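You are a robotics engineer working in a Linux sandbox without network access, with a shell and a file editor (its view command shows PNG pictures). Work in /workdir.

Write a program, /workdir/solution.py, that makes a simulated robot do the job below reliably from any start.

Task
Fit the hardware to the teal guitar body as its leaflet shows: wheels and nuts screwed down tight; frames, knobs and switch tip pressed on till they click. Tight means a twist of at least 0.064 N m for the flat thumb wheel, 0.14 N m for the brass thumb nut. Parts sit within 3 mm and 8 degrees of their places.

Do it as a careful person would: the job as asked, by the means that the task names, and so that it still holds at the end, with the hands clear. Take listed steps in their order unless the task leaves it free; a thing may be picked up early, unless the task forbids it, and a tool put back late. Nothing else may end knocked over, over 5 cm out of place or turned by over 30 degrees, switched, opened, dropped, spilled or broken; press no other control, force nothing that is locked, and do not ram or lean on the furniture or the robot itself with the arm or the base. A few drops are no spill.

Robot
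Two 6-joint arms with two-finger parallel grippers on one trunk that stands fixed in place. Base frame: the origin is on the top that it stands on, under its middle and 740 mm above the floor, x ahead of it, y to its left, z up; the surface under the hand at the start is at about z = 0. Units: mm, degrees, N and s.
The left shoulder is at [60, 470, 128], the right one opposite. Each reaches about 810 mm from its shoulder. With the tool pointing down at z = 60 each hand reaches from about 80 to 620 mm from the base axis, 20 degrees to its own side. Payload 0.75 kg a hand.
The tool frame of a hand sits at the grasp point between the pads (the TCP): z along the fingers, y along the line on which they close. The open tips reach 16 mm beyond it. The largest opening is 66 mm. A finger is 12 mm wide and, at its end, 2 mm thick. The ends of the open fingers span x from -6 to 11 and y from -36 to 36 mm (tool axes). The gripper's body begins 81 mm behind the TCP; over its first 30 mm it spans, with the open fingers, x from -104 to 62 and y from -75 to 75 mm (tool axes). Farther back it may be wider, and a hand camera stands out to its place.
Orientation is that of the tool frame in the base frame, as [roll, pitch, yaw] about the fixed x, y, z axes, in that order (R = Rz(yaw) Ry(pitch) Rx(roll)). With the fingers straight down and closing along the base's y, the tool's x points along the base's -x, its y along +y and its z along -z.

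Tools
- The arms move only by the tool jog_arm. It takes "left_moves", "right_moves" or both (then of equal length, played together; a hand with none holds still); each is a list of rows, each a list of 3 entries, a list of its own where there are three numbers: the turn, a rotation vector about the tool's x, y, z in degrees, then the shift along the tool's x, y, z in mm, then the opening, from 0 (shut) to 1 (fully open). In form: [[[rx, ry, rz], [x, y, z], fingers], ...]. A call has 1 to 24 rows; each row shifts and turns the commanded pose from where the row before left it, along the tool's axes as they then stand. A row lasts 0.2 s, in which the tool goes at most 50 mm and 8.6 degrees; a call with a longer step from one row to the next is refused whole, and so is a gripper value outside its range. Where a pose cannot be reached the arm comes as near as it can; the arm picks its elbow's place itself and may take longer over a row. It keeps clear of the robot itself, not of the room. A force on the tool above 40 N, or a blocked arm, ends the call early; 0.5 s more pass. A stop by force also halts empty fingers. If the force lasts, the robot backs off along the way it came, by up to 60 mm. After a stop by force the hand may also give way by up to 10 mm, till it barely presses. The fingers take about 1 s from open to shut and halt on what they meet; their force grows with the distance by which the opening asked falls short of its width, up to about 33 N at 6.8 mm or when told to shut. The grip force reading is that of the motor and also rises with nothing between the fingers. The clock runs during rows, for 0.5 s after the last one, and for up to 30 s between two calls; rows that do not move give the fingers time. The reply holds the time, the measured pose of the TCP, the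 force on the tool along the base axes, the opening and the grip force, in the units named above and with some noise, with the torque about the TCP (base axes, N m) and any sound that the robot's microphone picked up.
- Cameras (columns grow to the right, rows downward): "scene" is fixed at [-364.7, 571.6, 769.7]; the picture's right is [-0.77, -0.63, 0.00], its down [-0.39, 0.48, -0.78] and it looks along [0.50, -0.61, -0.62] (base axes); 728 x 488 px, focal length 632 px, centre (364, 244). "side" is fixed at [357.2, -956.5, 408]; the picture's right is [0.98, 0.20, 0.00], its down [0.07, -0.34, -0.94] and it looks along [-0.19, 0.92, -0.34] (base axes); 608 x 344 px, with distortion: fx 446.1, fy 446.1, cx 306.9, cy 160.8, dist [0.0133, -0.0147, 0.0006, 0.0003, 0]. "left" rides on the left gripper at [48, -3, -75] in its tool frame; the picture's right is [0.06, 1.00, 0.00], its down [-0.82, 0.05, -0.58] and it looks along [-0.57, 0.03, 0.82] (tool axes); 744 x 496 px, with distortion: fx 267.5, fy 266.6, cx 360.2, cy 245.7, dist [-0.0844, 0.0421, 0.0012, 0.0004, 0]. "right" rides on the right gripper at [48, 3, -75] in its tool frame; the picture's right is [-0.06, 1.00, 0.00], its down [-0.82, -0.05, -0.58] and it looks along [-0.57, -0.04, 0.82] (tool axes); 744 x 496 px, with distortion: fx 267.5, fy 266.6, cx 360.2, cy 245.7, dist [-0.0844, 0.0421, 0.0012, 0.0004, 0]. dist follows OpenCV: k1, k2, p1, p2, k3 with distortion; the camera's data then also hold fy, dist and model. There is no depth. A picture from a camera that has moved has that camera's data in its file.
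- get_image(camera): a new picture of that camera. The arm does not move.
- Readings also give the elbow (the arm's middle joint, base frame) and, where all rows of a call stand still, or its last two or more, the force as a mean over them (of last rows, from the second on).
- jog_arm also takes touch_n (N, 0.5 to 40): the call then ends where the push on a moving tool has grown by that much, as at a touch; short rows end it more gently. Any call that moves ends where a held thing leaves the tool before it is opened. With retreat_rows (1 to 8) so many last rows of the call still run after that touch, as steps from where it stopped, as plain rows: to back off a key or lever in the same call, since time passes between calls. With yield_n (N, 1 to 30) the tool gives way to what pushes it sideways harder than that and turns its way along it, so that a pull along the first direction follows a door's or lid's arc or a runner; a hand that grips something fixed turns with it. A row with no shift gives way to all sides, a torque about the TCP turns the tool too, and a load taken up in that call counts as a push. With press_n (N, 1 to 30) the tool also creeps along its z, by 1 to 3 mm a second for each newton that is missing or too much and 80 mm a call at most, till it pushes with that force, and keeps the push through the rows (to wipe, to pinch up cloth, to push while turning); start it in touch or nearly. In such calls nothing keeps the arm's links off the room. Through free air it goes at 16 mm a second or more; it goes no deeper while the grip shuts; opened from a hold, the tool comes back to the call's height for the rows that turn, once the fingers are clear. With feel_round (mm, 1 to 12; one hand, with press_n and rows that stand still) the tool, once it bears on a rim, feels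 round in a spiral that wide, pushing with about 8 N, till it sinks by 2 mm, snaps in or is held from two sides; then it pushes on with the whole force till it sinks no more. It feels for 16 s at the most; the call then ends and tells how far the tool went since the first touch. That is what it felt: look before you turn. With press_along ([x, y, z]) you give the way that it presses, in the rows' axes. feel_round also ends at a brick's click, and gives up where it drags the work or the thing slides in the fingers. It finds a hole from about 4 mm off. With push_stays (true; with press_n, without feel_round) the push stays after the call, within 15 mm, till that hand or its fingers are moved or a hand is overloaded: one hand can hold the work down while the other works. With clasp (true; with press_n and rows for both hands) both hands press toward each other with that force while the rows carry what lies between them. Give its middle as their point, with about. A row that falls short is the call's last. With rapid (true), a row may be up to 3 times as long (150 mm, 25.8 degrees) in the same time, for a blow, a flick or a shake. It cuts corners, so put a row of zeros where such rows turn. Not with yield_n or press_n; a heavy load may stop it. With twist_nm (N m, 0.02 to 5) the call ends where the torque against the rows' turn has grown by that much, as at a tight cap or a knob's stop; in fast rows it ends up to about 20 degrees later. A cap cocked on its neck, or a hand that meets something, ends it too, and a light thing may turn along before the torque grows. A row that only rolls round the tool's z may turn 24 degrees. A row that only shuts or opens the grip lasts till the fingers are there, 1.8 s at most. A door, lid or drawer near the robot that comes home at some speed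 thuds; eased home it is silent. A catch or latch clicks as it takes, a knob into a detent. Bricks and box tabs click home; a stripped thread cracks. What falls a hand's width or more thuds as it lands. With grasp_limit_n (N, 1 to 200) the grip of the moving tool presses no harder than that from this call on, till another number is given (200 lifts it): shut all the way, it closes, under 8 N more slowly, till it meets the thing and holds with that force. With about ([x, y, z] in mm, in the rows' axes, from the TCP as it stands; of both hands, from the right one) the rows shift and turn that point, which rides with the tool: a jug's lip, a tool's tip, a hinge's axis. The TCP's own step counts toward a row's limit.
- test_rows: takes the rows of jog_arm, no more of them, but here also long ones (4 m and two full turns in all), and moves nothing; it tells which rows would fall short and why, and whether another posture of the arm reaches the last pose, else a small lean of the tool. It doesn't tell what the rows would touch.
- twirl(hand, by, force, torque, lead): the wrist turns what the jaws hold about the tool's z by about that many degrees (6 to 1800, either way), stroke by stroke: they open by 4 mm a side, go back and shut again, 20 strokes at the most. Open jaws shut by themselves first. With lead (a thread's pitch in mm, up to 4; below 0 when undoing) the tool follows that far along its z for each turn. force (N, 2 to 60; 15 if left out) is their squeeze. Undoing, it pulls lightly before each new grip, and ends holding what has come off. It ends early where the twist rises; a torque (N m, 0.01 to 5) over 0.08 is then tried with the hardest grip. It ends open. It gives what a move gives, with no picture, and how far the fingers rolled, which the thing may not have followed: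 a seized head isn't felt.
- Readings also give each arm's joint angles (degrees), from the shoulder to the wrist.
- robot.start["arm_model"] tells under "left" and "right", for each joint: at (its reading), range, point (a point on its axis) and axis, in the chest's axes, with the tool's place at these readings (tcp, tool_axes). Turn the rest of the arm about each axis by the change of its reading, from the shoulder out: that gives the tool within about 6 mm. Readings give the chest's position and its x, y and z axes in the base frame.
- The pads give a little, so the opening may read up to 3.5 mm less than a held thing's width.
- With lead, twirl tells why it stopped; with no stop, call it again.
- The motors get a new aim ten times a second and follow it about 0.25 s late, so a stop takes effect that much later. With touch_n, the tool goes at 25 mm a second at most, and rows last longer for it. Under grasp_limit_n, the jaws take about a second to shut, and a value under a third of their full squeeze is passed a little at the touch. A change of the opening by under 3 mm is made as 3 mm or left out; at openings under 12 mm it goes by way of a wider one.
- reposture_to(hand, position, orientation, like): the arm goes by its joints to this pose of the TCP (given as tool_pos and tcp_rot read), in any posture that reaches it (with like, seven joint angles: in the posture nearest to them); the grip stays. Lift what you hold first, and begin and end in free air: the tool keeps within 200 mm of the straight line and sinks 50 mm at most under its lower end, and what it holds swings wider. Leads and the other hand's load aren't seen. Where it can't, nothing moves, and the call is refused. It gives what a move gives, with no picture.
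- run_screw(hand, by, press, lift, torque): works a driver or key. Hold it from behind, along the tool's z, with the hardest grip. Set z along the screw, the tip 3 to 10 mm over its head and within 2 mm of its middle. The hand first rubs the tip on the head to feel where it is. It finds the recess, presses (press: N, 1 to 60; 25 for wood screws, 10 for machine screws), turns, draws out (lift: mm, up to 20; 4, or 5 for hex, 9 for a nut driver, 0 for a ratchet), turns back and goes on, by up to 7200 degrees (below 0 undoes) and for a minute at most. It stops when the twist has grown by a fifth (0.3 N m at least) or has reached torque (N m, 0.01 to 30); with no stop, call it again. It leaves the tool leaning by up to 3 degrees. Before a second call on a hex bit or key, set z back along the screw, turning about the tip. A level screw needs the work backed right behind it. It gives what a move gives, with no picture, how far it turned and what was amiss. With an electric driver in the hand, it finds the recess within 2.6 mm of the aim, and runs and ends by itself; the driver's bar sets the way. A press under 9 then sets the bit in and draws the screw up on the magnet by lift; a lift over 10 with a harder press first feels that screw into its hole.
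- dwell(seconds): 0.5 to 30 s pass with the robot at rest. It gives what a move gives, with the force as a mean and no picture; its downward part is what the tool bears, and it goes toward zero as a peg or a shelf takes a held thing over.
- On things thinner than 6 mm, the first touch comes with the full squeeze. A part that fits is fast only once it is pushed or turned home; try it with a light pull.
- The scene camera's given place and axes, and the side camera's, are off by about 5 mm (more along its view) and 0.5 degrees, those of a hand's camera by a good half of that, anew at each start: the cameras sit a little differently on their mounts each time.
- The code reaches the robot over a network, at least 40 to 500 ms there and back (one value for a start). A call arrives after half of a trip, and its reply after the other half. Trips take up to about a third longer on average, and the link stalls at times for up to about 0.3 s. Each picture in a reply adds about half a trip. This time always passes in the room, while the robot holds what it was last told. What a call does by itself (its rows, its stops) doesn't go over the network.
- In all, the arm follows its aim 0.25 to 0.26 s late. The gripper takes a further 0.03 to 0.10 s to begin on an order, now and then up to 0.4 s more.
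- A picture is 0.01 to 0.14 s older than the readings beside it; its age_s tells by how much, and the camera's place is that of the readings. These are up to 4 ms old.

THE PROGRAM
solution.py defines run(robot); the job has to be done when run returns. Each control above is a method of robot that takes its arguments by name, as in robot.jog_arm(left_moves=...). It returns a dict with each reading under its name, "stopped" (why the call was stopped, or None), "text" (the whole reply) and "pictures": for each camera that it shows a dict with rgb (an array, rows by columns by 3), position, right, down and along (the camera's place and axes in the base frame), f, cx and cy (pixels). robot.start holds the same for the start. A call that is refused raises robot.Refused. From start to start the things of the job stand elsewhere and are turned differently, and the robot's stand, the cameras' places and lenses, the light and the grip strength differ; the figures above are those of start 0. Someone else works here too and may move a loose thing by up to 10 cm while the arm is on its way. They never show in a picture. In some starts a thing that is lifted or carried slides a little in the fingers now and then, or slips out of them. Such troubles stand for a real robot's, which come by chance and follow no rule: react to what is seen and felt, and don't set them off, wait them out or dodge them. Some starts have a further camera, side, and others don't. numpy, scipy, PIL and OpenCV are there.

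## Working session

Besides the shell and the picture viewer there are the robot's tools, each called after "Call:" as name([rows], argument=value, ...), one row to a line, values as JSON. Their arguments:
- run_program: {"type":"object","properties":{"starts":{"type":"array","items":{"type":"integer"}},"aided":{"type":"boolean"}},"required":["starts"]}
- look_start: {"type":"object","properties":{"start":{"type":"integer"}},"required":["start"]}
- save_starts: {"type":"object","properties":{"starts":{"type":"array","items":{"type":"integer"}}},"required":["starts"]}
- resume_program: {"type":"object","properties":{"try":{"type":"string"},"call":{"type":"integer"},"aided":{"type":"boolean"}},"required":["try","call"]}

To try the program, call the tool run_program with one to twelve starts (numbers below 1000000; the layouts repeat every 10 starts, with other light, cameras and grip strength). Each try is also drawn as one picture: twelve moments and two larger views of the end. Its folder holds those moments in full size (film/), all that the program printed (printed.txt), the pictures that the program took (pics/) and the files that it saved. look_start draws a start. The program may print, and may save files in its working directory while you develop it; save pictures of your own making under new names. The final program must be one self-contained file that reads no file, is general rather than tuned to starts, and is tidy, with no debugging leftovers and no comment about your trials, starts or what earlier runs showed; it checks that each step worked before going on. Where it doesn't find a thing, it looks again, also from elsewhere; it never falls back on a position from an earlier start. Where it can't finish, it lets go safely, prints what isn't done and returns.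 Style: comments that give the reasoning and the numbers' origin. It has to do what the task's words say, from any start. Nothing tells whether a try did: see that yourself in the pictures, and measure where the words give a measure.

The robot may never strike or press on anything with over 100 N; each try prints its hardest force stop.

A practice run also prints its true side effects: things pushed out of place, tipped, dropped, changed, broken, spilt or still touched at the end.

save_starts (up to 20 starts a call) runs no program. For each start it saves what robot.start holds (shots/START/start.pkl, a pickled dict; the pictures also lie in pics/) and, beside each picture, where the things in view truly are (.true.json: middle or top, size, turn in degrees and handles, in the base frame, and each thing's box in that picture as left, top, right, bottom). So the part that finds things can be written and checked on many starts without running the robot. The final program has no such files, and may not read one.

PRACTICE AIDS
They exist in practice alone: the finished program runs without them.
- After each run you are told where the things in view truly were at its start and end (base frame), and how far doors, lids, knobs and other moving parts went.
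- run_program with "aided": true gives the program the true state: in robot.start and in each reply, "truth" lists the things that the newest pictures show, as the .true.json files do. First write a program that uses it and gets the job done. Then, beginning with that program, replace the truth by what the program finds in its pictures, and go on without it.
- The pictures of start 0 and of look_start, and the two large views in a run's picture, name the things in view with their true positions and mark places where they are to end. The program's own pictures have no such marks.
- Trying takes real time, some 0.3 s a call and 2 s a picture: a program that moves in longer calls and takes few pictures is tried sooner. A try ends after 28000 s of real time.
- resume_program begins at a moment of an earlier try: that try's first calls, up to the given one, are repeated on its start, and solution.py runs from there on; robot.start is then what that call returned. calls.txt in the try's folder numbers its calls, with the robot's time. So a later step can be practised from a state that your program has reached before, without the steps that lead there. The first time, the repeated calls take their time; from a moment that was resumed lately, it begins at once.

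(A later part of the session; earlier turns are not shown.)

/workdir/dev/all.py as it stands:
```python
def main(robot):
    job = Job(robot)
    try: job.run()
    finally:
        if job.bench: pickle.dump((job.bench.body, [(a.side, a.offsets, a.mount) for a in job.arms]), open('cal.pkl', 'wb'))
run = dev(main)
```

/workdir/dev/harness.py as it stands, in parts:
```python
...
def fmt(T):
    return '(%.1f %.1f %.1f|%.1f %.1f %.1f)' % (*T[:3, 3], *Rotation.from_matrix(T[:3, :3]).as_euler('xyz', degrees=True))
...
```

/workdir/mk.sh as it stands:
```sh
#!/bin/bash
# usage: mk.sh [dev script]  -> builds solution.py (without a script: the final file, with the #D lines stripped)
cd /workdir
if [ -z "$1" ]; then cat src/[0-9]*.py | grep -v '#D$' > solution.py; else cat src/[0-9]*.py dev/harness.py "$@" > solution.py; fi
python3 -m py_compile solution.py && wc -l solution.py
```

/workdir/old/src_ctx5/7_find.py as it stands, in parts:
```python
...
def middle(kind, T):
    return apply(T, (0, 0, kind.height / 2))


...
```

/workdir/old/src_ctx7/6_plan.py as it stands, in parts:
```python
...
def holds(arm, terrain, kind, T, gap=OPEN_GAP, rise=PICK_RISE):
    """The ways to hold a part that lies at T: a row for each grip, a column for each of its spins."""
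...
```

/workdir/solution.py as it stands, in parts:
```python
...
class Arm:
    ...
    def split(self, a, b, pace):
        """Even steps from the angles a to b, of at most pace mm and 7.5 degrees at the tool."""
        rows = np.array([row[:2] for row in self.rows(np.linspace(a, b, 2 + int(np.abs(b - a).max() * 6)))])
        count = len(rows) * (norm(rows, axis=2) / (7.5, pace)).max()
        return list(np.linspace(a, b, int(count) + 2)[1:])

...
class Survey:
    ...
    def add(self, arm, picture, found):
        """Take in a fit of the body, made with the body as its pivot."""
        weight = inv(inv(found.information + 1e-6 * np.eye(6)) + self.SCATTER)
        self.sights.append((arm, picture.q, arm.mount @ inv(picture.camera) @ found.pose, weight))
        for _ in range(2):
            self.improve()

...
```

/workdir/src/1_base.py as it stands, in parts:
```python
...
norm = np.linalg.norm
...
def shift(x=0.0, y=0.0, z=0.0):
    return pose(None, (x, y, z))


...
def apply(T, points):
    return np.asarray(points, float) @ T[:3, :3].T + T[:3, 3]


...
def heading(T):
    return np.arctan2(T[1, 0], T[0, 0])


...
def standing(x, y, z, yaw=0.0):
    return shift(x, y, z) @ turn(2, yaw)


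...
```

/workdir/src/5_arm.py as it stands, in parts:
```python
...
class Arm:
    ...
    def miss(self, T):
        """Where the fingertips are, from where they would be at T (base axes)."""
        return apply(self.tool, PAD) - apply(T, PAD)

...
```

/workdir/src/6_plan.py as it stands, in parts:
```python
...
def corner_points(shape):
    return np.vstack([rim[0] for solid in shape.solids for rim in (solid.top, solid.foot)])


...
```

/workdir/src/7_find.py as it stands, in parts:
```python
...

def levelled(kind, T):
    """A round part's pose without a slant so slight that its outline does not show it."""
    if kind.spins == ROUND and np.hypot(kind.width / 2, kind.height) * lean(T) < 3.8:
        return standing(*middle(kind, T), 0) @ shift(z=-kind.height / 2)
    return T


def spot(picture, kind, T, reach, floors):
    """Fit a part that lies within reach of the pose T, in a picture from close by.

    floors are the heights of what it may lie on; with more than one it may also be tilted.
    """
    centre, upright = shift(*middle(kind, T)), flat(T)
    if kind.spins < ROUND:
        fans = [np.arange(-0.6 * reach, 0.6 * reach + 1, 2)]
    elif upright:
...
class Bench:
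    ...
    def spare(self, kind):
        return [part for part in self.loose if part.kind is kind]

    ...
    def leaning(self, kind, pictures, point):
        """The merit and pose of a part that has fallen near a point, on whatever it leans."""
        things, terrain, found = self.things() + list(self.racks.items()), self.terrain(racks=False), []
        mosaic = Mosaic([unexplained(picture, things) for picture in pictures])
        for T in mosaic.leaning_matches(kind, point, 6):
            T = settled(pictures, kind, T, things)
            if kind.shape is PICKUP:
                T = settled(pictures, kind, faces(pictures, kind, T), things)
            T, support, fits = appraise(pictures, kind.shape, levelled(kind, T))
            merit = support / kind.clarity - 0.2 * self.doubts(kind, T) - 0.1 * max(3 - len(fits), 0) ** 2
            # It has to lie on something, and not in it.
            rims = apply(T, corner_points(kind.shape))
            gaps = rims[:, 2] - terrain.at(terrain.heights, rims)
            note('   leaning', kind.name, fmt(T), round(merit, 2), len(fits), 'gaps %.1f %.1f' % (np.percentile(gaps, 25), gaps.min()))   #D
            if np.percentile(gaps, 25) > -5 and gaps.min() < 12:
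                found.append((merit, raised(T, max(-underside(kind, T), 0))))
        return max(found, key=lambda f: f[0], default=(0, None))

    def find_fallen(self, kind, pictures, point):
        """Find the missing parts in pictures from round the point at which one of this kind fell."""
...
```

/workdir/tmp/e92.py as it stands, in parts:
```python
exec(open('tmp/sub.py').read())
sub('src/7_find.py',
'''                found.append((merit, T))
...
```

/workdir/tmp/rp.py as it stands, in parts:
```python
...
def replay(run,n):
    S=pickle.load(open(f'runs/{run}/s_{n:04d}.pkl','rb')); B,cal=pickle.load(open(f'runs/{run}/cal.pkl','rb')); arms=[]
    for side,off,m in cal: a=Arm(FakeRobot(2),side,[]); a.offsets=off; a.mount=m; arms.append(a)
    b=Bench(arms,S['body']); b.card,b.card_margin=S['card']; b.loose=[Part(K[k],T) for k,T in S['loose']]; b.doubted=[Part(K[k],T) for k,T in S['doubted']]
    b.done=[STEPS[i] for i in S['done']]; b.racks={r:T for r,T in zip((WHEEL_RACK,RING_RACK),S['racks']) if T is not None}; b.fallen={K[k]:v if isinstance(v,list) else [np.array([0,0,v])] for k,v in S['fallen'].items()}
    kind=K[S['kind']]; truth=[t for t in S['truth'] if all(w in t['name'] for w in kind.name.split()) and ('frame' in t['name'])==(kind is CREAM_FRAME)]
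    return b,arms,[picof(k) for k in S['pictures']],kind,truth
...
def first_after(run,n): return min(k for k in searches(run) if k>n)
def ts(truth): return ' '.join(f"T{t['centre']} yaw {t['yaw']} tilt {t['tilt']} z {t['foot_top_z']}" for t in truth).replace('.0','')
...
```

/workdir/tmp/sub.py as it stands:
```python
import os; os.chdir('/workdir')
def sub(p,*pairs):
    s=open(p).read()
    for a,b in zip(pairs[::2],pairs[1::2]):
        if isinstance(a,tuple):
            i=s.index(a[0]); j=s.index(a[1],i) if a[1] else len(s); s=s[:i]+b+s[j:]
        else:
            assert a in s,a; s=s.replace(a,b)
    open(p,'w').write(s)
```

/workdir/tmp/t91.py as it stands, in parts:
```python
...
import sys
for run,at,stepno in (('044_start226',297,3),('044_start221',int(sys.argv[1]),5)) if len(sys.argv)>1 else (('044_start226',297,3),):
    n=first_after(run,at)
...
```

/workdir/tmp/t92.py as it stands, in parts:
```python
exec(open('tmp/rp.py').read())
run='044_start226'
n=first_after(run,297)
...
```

```bash
cd /workdir && cat > tmp/e93.py <<'EOF'
exec(open('tmp/sub.py').read())
sub('src/7_find.py',
('def levelled(', 'def spot(picture'),
'''def levelled(kind, T):
    """A part's pose without a slant that moves its edges by too little to be trusted in a picture."""
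    upright = standing(*middle(kind, T), heading(T)) @ shift(z=-kind.height / 2)
    rims = corner_points(kind.shape)
    return upright if norm(apply(T, rims) - apply(upright, rims), axis=1).max() < 3.3 else T


''')
EOF
python3 tmp/e93.py && ./mk.sh dev/all.py && cat > tmp/t93.py <<'EOF'
exec(open('tmp/rp.py').read())
for run,at in (('044_start226',297),('044_start221',605),('044_start221',426),('044_start224',291),('045_start231',470)):
    n=first_after(run,at)
    b,arms,P,kind,truth=replay(run,n)
    b.find_fallen(kind,P,b.fallen[kind][-1])
    print(run,kind.name,[fmt(p.pose) for p in b.spare(kind)],ts(truth))
EOF
python3 tmp/t93.py | grep -v "^    "; awk -F'[][]' '$2>=160 && $2<=215' runs/045_start236/notes.txt | grep -v "cand\|rack\|leaning" | cut -c1-220 | head -30;  awk -F'[][]' '$2>=345 && $2<=400' runs/045_start236/notes.txt | grep -v "cand\|rack\|leaning" | cut -c1-170 | head -40
```

```text
2740 solution.py
044_start226 pickup frame ['(391.4 -392.6 9.1|10.3 0.9 32.0)'] T[394, -384, 17] yaw 32 tilt 172 z [6, 28] T[340, 28, 47] yaw 92 tilt 0 z [42, 51]
044_start221 bridge ['(140.9 -160.8 -0.8|-0.0 -0.0 6.8)'] T[134, -160, 7] yaw -174 tilt 0 z [0, 14]
044_start221 thumb wheel ['(372.8 -296.6 6.0|-0.1 -0.0 0.0)'] T[365, -299, 9] yaw -82 tilt 0 z [6, 12] T[303, -105, 49] yaw -51 tilt 0 z [46, 52]
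044_start224 thumb wheel ['(383.6 -332.6 12.2|0.0 -0.0 -0.0)', '(381.3 -334.2 13.6|-0.1 -0.0 5.5)'] T[379, -334, 15] yaw -90 tilt 0 z [12, 18] T[434, -335, 15] yaw -94 tilt 0 z [12, 18]
045_start231 bridge ['(140.2 -160.6 -1.0|0.0 0.4 6.5)'] 
[160]     lower 7.0 [  0.2    0.05 -15.57] [-0.1  1.8  1.4]
[165]     lower 7.0 [ -0.86   1.41 -17.75] [-2.1   3.12  6.24]
[169]     lower 7.0 [  0.12   0.2  -17.97] [-0.27 -0.75  7.12]
[169] lowered [  0.14   0.78 -17.97] of 17.7 
[173]   body (-0.03 -0.14 -1.14|-0.16 -0.10 -0.01) 0.98 246
[173] inspect (0.90 0.11 -1.51|0.07 0.02 0.15) 1.25 290 
[173] ===== 1 black pickup  
[174] plan black pickup left 4.0 (570.5 317.5 0.0|-0.1 -0.2 12.5) tool (570.0 318.8 39.5|0.2 -20.1 -77.5) fit 
[176] spot (-0.56 -0.49 1.06|-0.51 -0.16 -0.16) z 0.8 1.05 300 
[179] spot (-0.17 -0.04 0.00|-0.07 0.03 0.07) z 0.8 1.07 297 
[185] at grip [0.16 0.21 0.22]
[186] shut 37.4 [ 0.09  0.02 -0.06]
[189]   <  left hand out of reach, approached as far as the arm can: row 5 (row 5: the arm is stretched; short by 8.0 mm and 0.0 degrees)
[190] reset [ -1.1    2.54 -13.71] [-2.9  6.5 -1.8]
[190] TROUBLE the arm cannot get there
[191] ===== 1 black pickup held 
[193] in hand (-1.30 0.03 -0.13|-0.01 -0.10 0.02) 0.77 266 w 37.4
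[193]   body (0.38 -1.15 -2.07|0.26 -0.24 -0.17) 0.89 291
[195] in hand (-1.29 0.04 -0.15|0.01 -0.08 0.01) 0.77 532 w 37.4
[195]   body (-0.11 -0.09 -0.12|-0.06 -0.02 0.07) 0.89 287
[197] in hand (-1.29 0.04 -0.15|0.02 -0.08 0.01) 0.78 798 w 37.4
[197]   body (-0.20 -0.10 -0.06|0.01 0.00 0.03) 0.89 279
[201] hover [-0.19 -0.79  6.1 ]
[202]     lower 7.0 [ 0.21  0.55 -1.18] [ 4.1 -8.3 -0.4]
[203]     lower 7.0 [ 0.21  0.47 -7.69] [ 1.  -3.  -0.7]
[206]     lower 7.0 [  0.51  -1.09 -15.38] [ 0.7 -0.5  2.3]
[209]     lower 7.0 [ -0.38   1.18 -16.9 ] [ 4.53 -7.8   7.08]
[213]     lower 7.0 [ -0.71   0.58 -17.18] [ 5.88 -5.09 10.24]
[213] lowered [ -0.37   1.13 -17.18] of 17.7 
[347] spot (-0.01 0.10 -0.26|-0.00 0.00 75.02) z 12.2 0.9 69 
[351] at grip [0.28 0.13 0.08]
[352] shut 17.7 [-0.02  0.23 -0.21]
[355] in hand (-0.36 -0.04 0.06|-0.00 0.64 0.00) 0.88 48 w 17.7
[355]   body (-0.85 -0.19 -0.54|0.12 -0.06 0.05) 0.95 314
[357] in hand (-0.37 -0.03 0.08|-0.01 0.74 0.00) 0.84 96 w 17.7
[357]   body (-0.18 -0.22 0.22|-0.00 0.02 -0.00) 0.92 295
[359] in hand (-0.38 -0.06 0.08|-0.02 0.69 0.00) 0.83 144 w 17.7
[359]   body (0.01 0.26 -0.10|0.02 -0.02 -0.00) 0.94 274
[360] hover [-0.7  -0.26  3.31]
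[361]     lower 7.0 [-0.36  0.26 -3.99] [ 0.7 -0.9  1.4]
[362]     lower 7.0 [ -0.04  -0.33 -10.72] [0.9 0.2 0.9]
[363]     lower 7.0 [  0.23   0.06 -14.87] [1.4 0.3 8.2]
[366]     lower 7.0 [ -0.    -0.02 -15.26] [ 0.59 -0.07 10.16]
[366] lowered [ -0.18  -0.04 -15.26] of 15.7 
[368] pull 4 [-0.33 -0.6   1.58] [ -2.62  -4.63 -12.84]
[368] TROUBLE it has not caught its thread
[370]   <  row 4: the held thing left the tool [cmd=meas]
[370] TROUBLE stopped in row 4 (right hand): the held thing left the tool
[374] ===== 4 thumb wheel  
[375]   body (-0.54 0.04 -0.52|0.19 -0.09 -0.03) 0.92 253
[375] inspect (-0.03 -1.65 1.68|-13.37 1.84 -0.13) 1.05 63 
[379]   body (-0.78 -2.61 -0.70|0.03 -0.13 -0.03) 0.95 425
[379] inspect (0.11 1.98 1.52|17.28 -0.60 -0.08) 0.99 62 
[382]   body (0.30 2.52 -0.48|0.13 0.00 0.02) 0.89 295
[382] inspect (-0.00 -0.03 2.42|-0.37 -0.56 0.00) 0.9 69 
[385]   body (1.08 -1.05 -0.63|0.15 -0.08 0.03) 0.92 199
[385] regrip [ -0.99  -1.18 -25.92] 
[389]   again [ 0.42 -0.68 -0.68]
[392] pull 4 [-0.07 -0.02  0.21] [ -1.    -0.77 -11.22]
[397]   body (-0.16 0.11 0.27|0.01 0.01 0.01) 0.88 154
[397] regrip [ 1.17 -2.64  1.5 ] 
```

```bash
cd /workdir && grep -n "def tug" -A22 src/5_arm.py; grep -h "\] pull" runs/04[2-5]_start*/notes.txt | python3 -c "
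import sys,re
import numpy as np
R=[]
for l in sys.stdin:
    v=[float(x) for x in re.findall(r'-?\d+\.?\d*',l)]
    R.append((v[4],v[7]))
R=np.array(R); print(len(R)); 
print(np.round(R[R[:,0]>0.6],1).tolist()); print(np.percentile(R[:,1],[0,5,50,95,100]))"
```

```text
234:    def tug(self):
235-        """Pull up too lightly to shift the guitar; whether the hand comes free."""
236-        start = self.tool
237-        for force in (4, 7):
238-            self.push(start, -force)
239-            note('pull', force, self.miss(start), self.force)   #D
240-            if self.miss(start)[2] > 1.5:
241-                return True
242-            if self.force[2] < -6:
243-                break
244-        self.relax()
245-        return False
246-
247-    def lower(self, T, depth):
248-        """Sink along the vertical through T, to depth below it or till the hand bears on something.
249-
250-        Returns how far below T it got.
251-        """
252-        levers = self.levers(T)
253-        stiffness = inv(levers.T @ (levers / STIFFNESS[:, None]))
254-        step = np.clip(9 / norm(stiffness[:, 2]), 2.5, 7)   # makes about 9 N if it is blocked
255-        sunk = -self.miss(T)[2]
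256-        while sunk < depth:
129
[[3.8, -3.3], [3.0, -3.3], [3.7, -3.8], [1.9, -3.6], [1.9, -3.1], [2.0, -3.8], [1.6, -12.8]]
[-16.58  -14.94  -12.54   -6.882  -3.08 ]
```

```bash
cd /workdir && cat > tmp/e94.py <<'EOF'
exec(open('tmp/sub.py').read())
sub('src/5_arm.py',
'''            if self.miss(start)[2] > 1.5:
''','''            # Under a pull of over 10 N the fingers slide a little on a part that holds.
            if self.miss(start)[2] > (1.5 if self.force[2] > -10 else 3):
''')
sub('src/7_find.py',
'''            # It has to lie on something, and not in it.
''','''            # It has to lie on something, not in it, and must not be its twin seen anew.
            twin = any(norm(middle(kind, T) - middle(kind, part.pose)) < 6 for part in self.spare(kind))
''',
'gaps.min() < 12:', 'gaps.min() < 12 and not twin:')
EOF
python3 tmp/e94.py && ./mk.sh dev/all.py && python3 tmp/t93.py | grep -v "^    " | cut -c1-150; ./mk.sh; awk 'length>110' solution.py; grep -n "note(\|crop(\|truth\|keep(\|keep_search\|open(\|pickle" solution.py; python3 -m pyflakes solution.py 2>&1 | head; sed -n 1,85p solution.py
```

```text
2742 solution.py
044_start226 pickup frame ['(391.4 -392.6 9.1|10.3 0.9 32.0)'] T[394, -384, 17] yaw 32 tilt 172 z [6, 28] T[340, 28, 47] yaw 92 tilt 0 z [42, 51]
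044_start221 bridge ['(140.9 -160.8 -0.8|-0.0 -0.0 6.8)'] T[134, -160, 7] yaw -174 tilt 0 z [0, 14]
044_start221 thumb wheel ['(372.8 -296.6 6.0|-0.1 -0.0 0.0)'] T[365, -299, 9] yaw -82 tilt 0 z [6, 12] T[303, -105, 49] yaw -51 tilt 0 z [46, 52]
044_start224 thumb wheel ['(383.6 -332.6 12.2|0.0 -0.0 -0.0)', '(436.1 -335.4 12.1|-0.1 -0.1 0.0)'] T[379, -334, 15] yaw -90 tilt 0 z [12, 18] T[434, 
045_start231 bridge ['(140.2 -160.6 -1.0|0.0 0.4 6.5)'] 
2608 solution.py
python3.13: No module named pyflakes
"""Fit the hardware to the guitar body, in the order of its leaflet.

Units are mm, N and radians; poses are 4x4 matrices in the base frame.
"""
import re
from collections import namedtuple
from copy import copy
from functools import cached_property, lru_cache
from itertools import product

import cv2
import numpy as np
from scipy.interpolate import CubicSpline
from scipy.spatial.transform import Rotation

DEG = np.pi / 180
inv = np.linalg.inv
norm = np.linalg.norm


# ---------------------------------------------------------------- poses

def pose(rotation=None, position=(0, 0, 0)):
    T = np.eye(4)
    if rotation is not None:
        T[:3, :3] = rotation
    T[:3, 3] = position
    return T


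def shift(x=0.0, y=0.0, z=0.0):
    return pose(None, (x, y, z))


def turn(axis, angle):
    """Rotation about the x, y or z axis (0, 1, 2)."""
    i, j = (axis + 1) % 3, (axis + 2) % 3
    T = np.eye(4)
    T[i, i] = T[j, j] = np.cos(angle)
    T[j, i] = np.sin(angle)
    T[i, j] = -T[j, i]
    return T


def from_vector(v):
    """Pose from a shift and a rotation vector."""
    return pose(cv2.Rodrigues(np.array(v[3:], float))[0], v[:3])


def to_vector(T):
    return np.r_[T[:3, 3], Rotation.from_matrix(T[:3, :3]).as_rotvec()]


def apply(T, points):
    return np.asarray(points, float) @ T[:3, :3].T + T[:3, 3]


def wrap(angle, period=2 * np.pi):
    return (angle + period / 2) % period - period / 2


def heading(T):
    return np.arctan2(T[1, 0], T[0, 0])


def lean(T):
    """Angle between a pose's z axis and straight up."""
    return np.arccos(np.clip(T[2, 2], -1, 1))


def flat(T):
    """Whether a pose is upright or upside down."""
    return abs(T[2, 2]) > np.cos(8 * DEG)


def standing(x, y, z, yaw=0.0):
    return shift(x, y, z) @ turn(2, yaw)


DOWN = turn(1, np.pi)   # fingers down, closing along y, camera on the robot's side


# ---------------------------------------------------------------- shapes

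def along_edges(corners, z, step=2.0, closed=True):
```

```bash
cd /workdir && python3 - <<'EOF'
import ast,re,collections
src=open('solution.py').read(); t=ast.parse(src)
words=collections.Counter(re.findall(r'[A-Za-z_]\w*',src))
names=set()
for n in ast.walk(t):
    if isinstance(n,(ast.FunctionDef,ast.ClassDef)): names.add(n.name)
    elif isinstance(n,ast.Name) and isinstance(n.ctx,ast.Store): names.add(n.id)
    elif isinstance(n,ast.Attribute) and isinstance(n.ctx,ast.Store): names.add(n.attr)
    elif isinstance(n,ast.alias): names.add(n.name.split('.')[-1])
    elif isinstance(n,ast.arg): names.add(n.arg)
print('used once:',[n for n in names if words[n]<2])
# locals stored and never loaded
for f in ast.walk(t):
    if isinstance(f,ast.FunctionDef):
        st={n.id for n in ast.walk(f) if isinstance(n,ast.Name) and isinstance(n.ctx,ast.Store)}|{a.arg for a in f.args.args}
        ld={n.id for n in ast.walk(f) if isinstance(n,ast.Name) and isinstance(n.ctx,ast.Load)}
        u=st-ld-{'_','self'}
        if u: print(f.name,u)
EOF
grep -n -i "trial\|\brun[s]\? [0-9]\|start [0-9]\|earlier\|observed\|tested\|debug\|TODO\|practice\|tried" solution.py; grep -n "print(" solution.py; sed -n 85,400p solution.py | grep -n '#\|"""' | cut -c1-140 | head -90
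```

```text
used once: ['numpy']
contour {'eye'}
341:# turns about z that leave a part the same; a round one is tried in 24.  colour is what tint()
707:    """All that the program knows has been tried, so that going on is of little use."""
877:        last one's miss, and a poor landing is tried again from above.
1858:        """A cost for each of an array of tool poses, so that a failed grip is next tried from elsewhere."""
2599:            print(f"Stopped at the {steps[0].kind.name}: {trouble}.")
2600:            print("Not fitted:", ", ".join(step.kind.name for step in steps))
2604:            print(f"The hand is not clear: {trouble}.")
2:    """Points on a polygon's sides, clear of its corners, and the sides' directions."""
25:    """1 if the eye looks down on a level face, -1 if up; 0 if it sees it edge on, within 5 degrees."""
30:    """An upright convex column from z0 to z1: the base of Cylinder and Prism.
33:    """
49:        """Which points have this solid, grown by margin, between them and the eye."""
67:        if norm(off) < abs(radius) + 0.2 * abs(eye[2] - self.z1):   # seen end on
80:    """The tapering end of a cylinder.  Its foot shows where it is the outline, and all round from above."""
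112:    """Solids, plus lines drawn on faces that look up (marks) or down (undermarks)."""
118:        """Points on the edges that the eye can see, and the edges' directions."""
124:        # Where an edge is foreshortened its points would pile up, so they are thinned out.
135:    """A shape with parts on it, which are given with their poses in its axes; below z = 0 they are sunk in.
138:    """
156:# ---------------------------------------------------------------- the guitar
157:# All sizes were measured from hand-camera pictures.  The body's frame has its origin on the
158:# top face in the middle of the bridge cavity, y toward the neck and x toward the switch side.
161:MAT_MIDDLE, MAT_REACH = (0, 26), (157, 215)   # the dark mat under it, and half its size
179:POTS = [(-90, 10), (-110, -36), (-107, -85), (-83, -130)]   # from the neck to the tail
205:            # A base's wall mirrors the lacquer, so only its top rim makes a sure edge.
219:# ---------------------------------------------------------------- the parts
220:# A part's frame has its origin in the middle of its underside, z up and y along its length.
256:# width lies between the jaws and grip is the pads' height over the underside.  spins counts the
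257:# turns about z that leave a part the same; a round one is tried in 24.  colour is what tint()
258:# gives for it, clarity is the share of its edges that a close picture shows as a rule, and perch
259:# is its height over the board of its rack.
275:# Large things are sought first, as a small shape can match a piece of one.
279:# A rack shows by its board.  That looks the same when turned round, so pegs are put at both ends.
286:# The leaflet's card has its origin in the middle of its foot and x up its face.
291:# ---------------------------------------------------------------- the leaflet's steps
292:# Heights are of a part's underside over the body's top: entry where it first meets its post or
293:# cavity, rest where it stops without being pressed or turned, seat where it ends.
312:# ---------------------------------------------------------------- pictures
314:# Straight edges of one finger (start and end; tool axes, y counted from the fingertip's face).
```

```bash
cd /workdir && grep -v '#D$' src/5_arm.py
```

```text
# ---------------------------------------------------------------- arms

# Link lengths and joint ranges are those of robot.start["arm_model"].  The first joint's range
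# is narrower: test_rows reports the robot's own body in the way beyond 76 degrees.
UPPER_ARM, ELBOW_OFFSET, FOREARM, HAND = 300.0, 59.55, 300.0, 199.7
JOINT_AXES = (2, 1, 1, 0, 1, 0)
JOINT_RANGES = np.array([(-76, -104, 14, -175, 5, -175), (76, 70, 178, 175, 126, 175)]) * DEG
LINKS = [np.eye(4), np.eye(4), shift(ELBOW_OFFSET, 0, UPPER_ARM) @ turn(1, -np.pi / 2),
         shift(FOREARM), np.eye(4), np.eye(4)]
FLANGE = shift(HAND) @ turn(1, np.pi / 2)
# Friction lets each joint trail its aim by about this much (measured by turning back).
FRICTION = np.array([0.25, 0.5, 0.45, 0.15, 0.2, 0.2]) * DEG
# Motor torque for each radian that a joint trails its aim, in N mm (from the force readings).
STIFFNESS = np.array([43, 265, 227, 10.4, 37, 10.4]) * 1000
FULL_OPENING = 66.0
PAD = np.array([3.0, 0.0, 12.2])   # the middle of the fingertips' gripping faces, in tool axes
SAG = 2.0                          # a hand that is shaken loose settles this far below its aim


class Trouble(Exception):
    """A step did not work; the message says what was seen or felt."""

    weight = 1   # how many attempts it uses up


class Stuck(Trouble):
    """All that the program knows has been tried, so that going on is of little use."""

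    weight = 5


class NoWay(Trouble):
    """The hand cannot get to where it is wanted, but it has touched nothing."""


def between(A, B, count):
    """Poses on the straight way from A to B, without A."""
    spin = to_vector(inv(A) @ B)[3:]
    return [pose((A @ from_vector(np.r_[0, 0, 0, s * spin]))[:3, :3],
                 A[:3, 3] + s * (B[:3, 3] - A[:3, 3])) for s in np.arange(1, count + 1) / count]


class Arm:
    """One arm with its camera.

    The motors' readings are off from the true angles by offsets, which the Survey finds.
    Poses that go in and out of this class are true ones.  q holds the angles as read, and
    aim the angles of the commanded pose, which no reading tells and which is kept track of.
    """

    def __init__(self, robot, side, sounds):
        self.robot, self.side = robot, side
        self.sounds = sounds   # what the microphone has picked up, whichever arm moved
        start = robot.start
        self.shoulder = np.add(start["arm_model"][side]["point"][1], start["chest position"])
        self.offsets = np.zeros(6)
        self.opening = FULL_OPENING
        self.take_readings(robot.dwell(seconds=0.5))
        self.aim = self.q
        self.mount = self.told_mount = inv(self.tool) @ Picture(self.snap()).told

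    def frames(self, q):
        """The frames of the six joints, then the tool's."""
        frames = [shift(*self.shoulder)]
        for link, axis, angle in zip(LINKS, JOINT_AXES, q):
            frames.append(frames[-1] @ link @ turn(axis, angle))
        return frames[1:] + [frames[-1] @ FLANGE]

    def forward(self, q):
        return self.frames(q)[-1]

    def inverse(self, T):
        """Joint angles with the elbow up, for a pose or an array of poses.

        Beyond its reach the arm is stretched toward the pose, with the elbow out of its range.
        """
        x, y, z, tool = (T[..., :3, i] for i in range(4))
        wrist = tool - HAND * z - self.shoulder
        upper, bend = np.hypot(UPPER_ARM, ELBOW_OFFSET), np.arctan2(ELBOW_OFFSET, UPPER_ARM)
        d = np.clip(norm(wrist, axis=-1), 10, upper + FOREARM - 1e-6)
        at_shoulder = np.arccos((upper ** 2 + d ** 2 - FOREARM ** 2) / (2 * upper * d))
        at_elbow = np.arccos((upper ** 2 + FOREARM ** 2 - d ** 2) / (2 * upper * FOREARM))
        q1 = np.arctan2(wrist[..., 1], wrist[..., 0])
        q2 = np.arctan2(norm(wrist[..., :2], axis=-1), wrist[..., 2]) - at_shoulder - bend
        q3 = np.pi - at_elbow + bend
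        dip = q2 + q3 - np.pi / 2
        ahead = np.stack([np.cos(q1) * np.cos(dip), np.sin(q1) * np.cos(dip), -np.sin(dip)], -1)
        aside = np.stack([-np.sin(q1), np.cos(q1), 0 * q1], -1)
        under = np.cross(aside, ahead)
        return np.stack([q1, q2, q3, np.arctan2((aside * z).sum(-1), (under * z).sum(-1)),
                         np.arccos((ahead * z).sum(-1).clip(-1, 1)),
                         np.arctan2((ahead * y).sum(-1), -(ahead * x).sum(-1))], -1)

    def angles(self, T):
        """The readings at which the tool is truly at T."""
        return self.inverse(T) - self.offsets

    def reaches(self, T, margin=1 * DEG):
        q = self.angles(T)
        return np.all((q > JOINT_RANGES[0] + margin) & (q < JOINT_RANGES[1] - margin), axis=-1)

    @property
    def tool(self):
        return self.forward(self.q + self.offsets)

    def take_readings(self, reply):
        read = {key[len(self.side) + 1:]: value for key, value in reply.items()
                if key.startswith(self.side + "_")}
        rotation = Rotation.from_euler("xyz", read["tcp_rot"], degrees=True).as_matrix()
        self.q = self.inverse(pose(rotation, read["tool_pos"]))
        self.width = read["width"]
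        self.force = np.array(read.get("mean force", read["force"]))
        self.twist = -np.dot(read["moment"], rotation[:, 2])
        self.stopped = reply["stopped"]
        self.sounds += [str(reply["heard"])] if reply.get("heard") else []

    def rows(self, aims):
        """Rows that take the commanded pose from the first of these angles through the others."""
        poses = [self.forward(aim) for aim in aims]
        steps = [to_vector(inv(A) @ B) for A, B in zip(poses, poses[1:])]
        return [[list(s[3:] / DEG), list(s[:3]), self.opening / FULL_OPENING] for s in steps]

    def send(self, rows, aim, **options):
        """One call, which ends at aim unless it is stopped; a stop that was not asked for raises."""
        try:
            reply = self.robot.jog_arm(**{self.side + "_moves": rows}, **options)
        except self.robot.Refused as refusal:
            raise Trouble(f"a move was refused ({refusal})") from None
        self.take_readings(reply)
        self.aim = self.q if self.stopped else aim
        if self.stopped and (set(options) <= {"about"} or "left the tool" in self.stopped):
            raise Trouble(self.stopped.split(";")[0])
        if "out of reach" in reply["text"]:
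            self.reset()
            raise NoWay("the arm cannot get there")

    def reset(self):
        """Command the pose that the arm has, when it is no longer known what is commanded."""
        T = self.forward(self.q)
        orientation = Rotation.from_matrix(T[:3, :3]).as_euler("xyz", degrees=True)
        try:
            self.take_readings(self.robot.reposture_to(
                hand=self.side, position=list(T[:3, 3]), orientation=list(orientation),
                like=list(np.insert(self.q / DEG, 2, 0))))
        except self.robot.Refused:
            self.send(self.rows([self.aim] * 9), self.aim, yield_n=1)
        self.aim = self.q

    def split(self, a, b, pace):
        """Even steps from the angles a to b, of at most pace mm and 7.5 degrees at the tool."""
        rows = np.array([row[:2] for row in self.rows(np.linspace(a, b, 2 + int(np.abs(b - a).max() * 6)))])
        count = len(rows) * (norm(rows, axis=2) / (7.5, pace)).max()
        return list(np.linspace(a, b, int(count) + 2)[1:])

    def play(self, aims, rest=1, pace=42.0):
        steps = [self.aim]
        for aim in aims:
            steps += self.split(steps[-1], aim, pace)
        steps += steps[-1:] * rest
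        for first in range(0, len(steps) - 1, 24):
            piece = steps[first:first + 25]
            self.send(self.rows(piece), piece[-1])

    def follow(self, poses, touching=False, pace=42.0):
        """Go through the poses, with all joints turning evenly from one to the next.

        A joint that turns back stands still till its aim has crossed the friction, so the
        aim is put ahead of it; only by a part for small turns, or the arm hunts to and fro.
        """
        aims, q, lead = [], self.q, self.aim - self.q
        for goal in map(self.angles, poses):
            lead = np.clip(lead + 2 * (goal - q), -FRICTION, FRICTION)
            aims.append(goal + lead)
            q = goal
        self.play(aims, pace=pace)
        if not touching:
            # In free air no joint trails by more than its friction, which corrects the record.
            resting = np.clip(self.aim - self.q, -FRICTION, FRICTION)
            self.aim = self.q + np.where(np.abs(lead) < FRICTION, resting, lead)

    def line(self, T, pace=20.0, start=None):
        start = self.tool if start is None else start
        return between(start, T, int(norm(T[:3, 3] - start[:3, 3]) / pace) + 1)

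    def move(self, T, pace=20.0, touching=False):
        self.follow(self.line(T, pace), touching)

    def miss(self, T):
        """Where the fingertips are, from where they would be at T (base axes)."""
        return apply(self.tool, PAD) - apply(T, PAD)

    def ease(self, T, heights=(14, 7, 0), tolerance=(1.3, 1.3, 1.3), run_up=16):
        """Come down to T in steps.

        A joint at rest breaks loose with a jump of 0.2 to 0.4 degrees, so nudging to and fro
        is no use.  Steps in one direction keep the joints sliding, each makes up for the
        last one's miss, and a poor landing is tried again from above.
        """
        def check(height):
            if self.miss(T)[2] > height + 3 and self.force[2] > 8:
                raise Trouble("the hand met something on its way down")

        for height in heights:
            self.move(shift(z=height) @ T)
            check(height)
        for slack in (1, 1.25, 1.5):
            if norm(self.miss(T) / tolerance) < slack:
                break
            self.follow([shift(z=run_up * h) @ T for h in (0.5, 1, 1, 0.67, 0.33, 0)])
            check(0)

    def levers(self, T):
        """How the fingertips move for a turn of each joint (one row for each)."""
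        frames = np.array(self.frames(self.inverse(T)))
        return np.cross(frames[range(6), :3, JOINT_AXES], apply(T, PAD) - frames[:6, :3, 3])

    def push(self, T, force):
        """Bear straight down with this force on what holds the fingertips at about T.

        The joints are unequally soft, so a pose commanded straight below would also push
        sideways, hard enough to slide the guitar.  Here each joint gets just its own share.
        """
        lead = -force * self.levers(T)[:, 2] / STIFFNESS
        self.play([self.angles(shift(z=SAG) @ T) + lead + np.clip(lead, -FRICTION, FRICTION)], rest=3, pace=6)

    def relax(self):
        """Aim at where the arm is, so that it neither pushes nor springs when the fingers open."""
        self.play([self.angles(shift(z=SAG) @ self.tool)], pace=10)

    def tug(self):
        """Pull up too lightly to shift the guitar; whether the hand comes free."""
        start = self.tool
        for force in (4, 7):
            self.push(start, -force)
            # Under a pull of over 10 N the fingers slide a little on a part that holds.
            if self.miss(start)[2] > (1.5 if self.force[2] > -10 else 3):
                return True
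            if self.force[2] < -6:
                break
        self.relax()
        return False

    def lower(self, T, depth):
        """Sink along the vertical through T, to depth below it or till the hand bears on something.

        Returns how far below T it got.
        """
        levers = self.levers(T)
        stiffness = inv(levers.T @ (levers / STIFFNESS[:, None]))
        step = np.clip(9 / norm(stiffness[:, 2]), 2.5, 7)   # makes about 9 N if it is blocked
        sunk = -self.miss(T)[2]
        while sunk < depth:
            before = sunk
            # Friction can swallow a step or a push, so they grow till the reading shows that the
            # hand bears.  Only then is it a push, which in free air would swing the hand aside.
            for steps in (1, 1.7, 2.4):
                self.move(shift(z=-before - steps * step) @ T, touching=True)
                if -self.miss(T)[2] > before + step / 2 or self.force[2] > 5:
                    break
            for force in (7, 10, 13):
                if -self.miss(T)[2] > before + step / 2 or (force > 7 and self.force[2] > 6.5):
                    break
                self.push(self.tool, force)
            sunk = -self.miss(T)[2]
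            if sunk < before + 1.2 or norm(self.miss(T)[:2]) > 4:   # it rests, or it slides off something
                break
            if sunk > 2:
                T = shift(*self.miss(T)[:2]) @ T
        return sunk

    def feel(self):
        """Rub a held part round on the rim that it rests on, so that it finds the hole."""
        self.send(self.rows([self.aim] * 11), self.aim, press_n=5, feel_round=3,
                  press_along=list(-self.tool[2, :3]))
        if not self.stopped:    # a search that runs out leaves the command a centimetre off
            self.reset()

    def roll(self, angle, x, **options):
        """Turn about the line along the fingers that lies at this tool x; False if stopped."""
        count = int(abs(angle) * max(1 / (24 * DEG), abs(x) / 1.8)) + 1   # a quick roll may shift 2 mm a row
        rows = [[[0, 0, step / DEG], [0, 0, 0], self.opening / FULL_OPENING]
                for step in [angle / count] * count + [0]]
        aim = self.inverse(self.forward(self.aim) @ shift(x) @ turn(2, angle) @ shift(-x))
        self.send(rows, aim, about=[x, 0, 0], **options)
        return not self.stopped

    def set_fingers(self, opening):
        self.opening = float(np.clip(opening, 0, FULL_OPENING))
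        self.play([], rest=2 + int(abs(self.opening - self.width) / 12))

    def allows(self, T):
        """Whether the arm can come down to T, and a little farther, without meeting the robot itself."""
        over = shift(z=30) @ T
        way = [self.aim, *np.linspace(self.angles(shift(z=20) @ self.tool), self.angles(over), 12),
               self.angles(shift(z=-5) @ T)]
        try:
            text = self.robot.test_rows(**{self.side + "_moves": self.rows(way)})["text"]
        except self.robot.Refused:
            return False
        # The first rows only tell how close to the robot the hand is now.
        short = re.findall(r"\d+", text.split("(")[0])
        return "robot's" not in text or max(map(int, short), default=len(way)) < 4

    def snap(self):
        return self.robot.get_image(camera=self.side)["pictures"][self.side]

    def look(self):
        picture = Picture(self.snap())
        picture.arm, picture.q = self, self.inverse(picture.told @ inv(self.told_mount))
        self.locate(picture)
        picture.mask_fingers(self.mount, self.width)
        return picture

    def locate(self, picture):
        picture.tool = self.forward(picture.q + self.offsets)
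        picture.camera = picture.tool @ self.mount


class Survey:
    """The body's pose and both arms' joint offsets, from all pictures of the body so far."""

    # Doubts before any picture: the body lies level on its mat; the readings are some degrees off.
    BODY_DOUBT = [100, 100, 1.0, 0.05 * DEG, 0.05 * DEG, 1]
    OFFSET_DOUBT = [1.5 * DEG] * 6
    # What constant offsets leave unexplained in a picture's pose.
    SCATTER = np.diag(np.square([0.3] * 3 + [0.1 * DEG] * 3))

    def __init__(self, arms, body):
        self.arms, self.body, self.sights = arms, body, []

    def add(self, arm, picture, found):
        """Take in a fit of the body, made with the body as its pivot."""
        weight = inv(inv(found.information + 1e-6 * np.eye(6)) + self.SCATTER)
        self.sights.append((arm, picture.q, arm.mount @ inv(picture.camera) @ found.pose, weight))
        for _ in range(2):
            self.improve()

    def improve(self):
        level = standing(*self.body[:2, 3], BODY_HEIGHT, heading(self.body))
        normal = np.diag(1 / np.r_[self.BODY_DOUBT, self.OFFSET_DOUBT * len(self.arms)] ** 2)
        gradient = normal @ np.concatenate([to_vector(inv(level) @ self.body)]
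                                           + [arm.offsets for arm in self.arms])
        to_body = inv(self.body)
        for arm, q, seen, weight in self.sights:
            frames = to_body @ np.array(arm.frames(q + arm.offsets))
            axes, first = frames[range(6), :3, JOINT_AXES], 6 + 6 * self.arms.index(arm)
            J = np.zeros((6, len(normal)))
            J[:, :6] = -np.eye(6)
            J[:, first:first + 6] = np.c_[np.cross(frames[:6, :3, 3], axes), axes].T
            normal += J.T @ weight @ J
            gradient += J.T @ weight @ to_vector(frames[6] @ seen)
        step = -np.linalg.solve(normal, gradient).reshape(-1, 6)
        self.body = self.body @ from_vector(step[0])
        for arm, change in zip(self.arms, step[1:]):
            arm.offsets = arm.offsets + change
```

```bash
cd /workdir && ./mk.sh && cp solution.py old/final_c.py && rm -rf old/src_final_c && cp -r src old/src_final_c && md5sum solution.py
```

```text
2608 solution.py
9310b4c21da6e3e3a55dfef7251a47d0  solution.py
```

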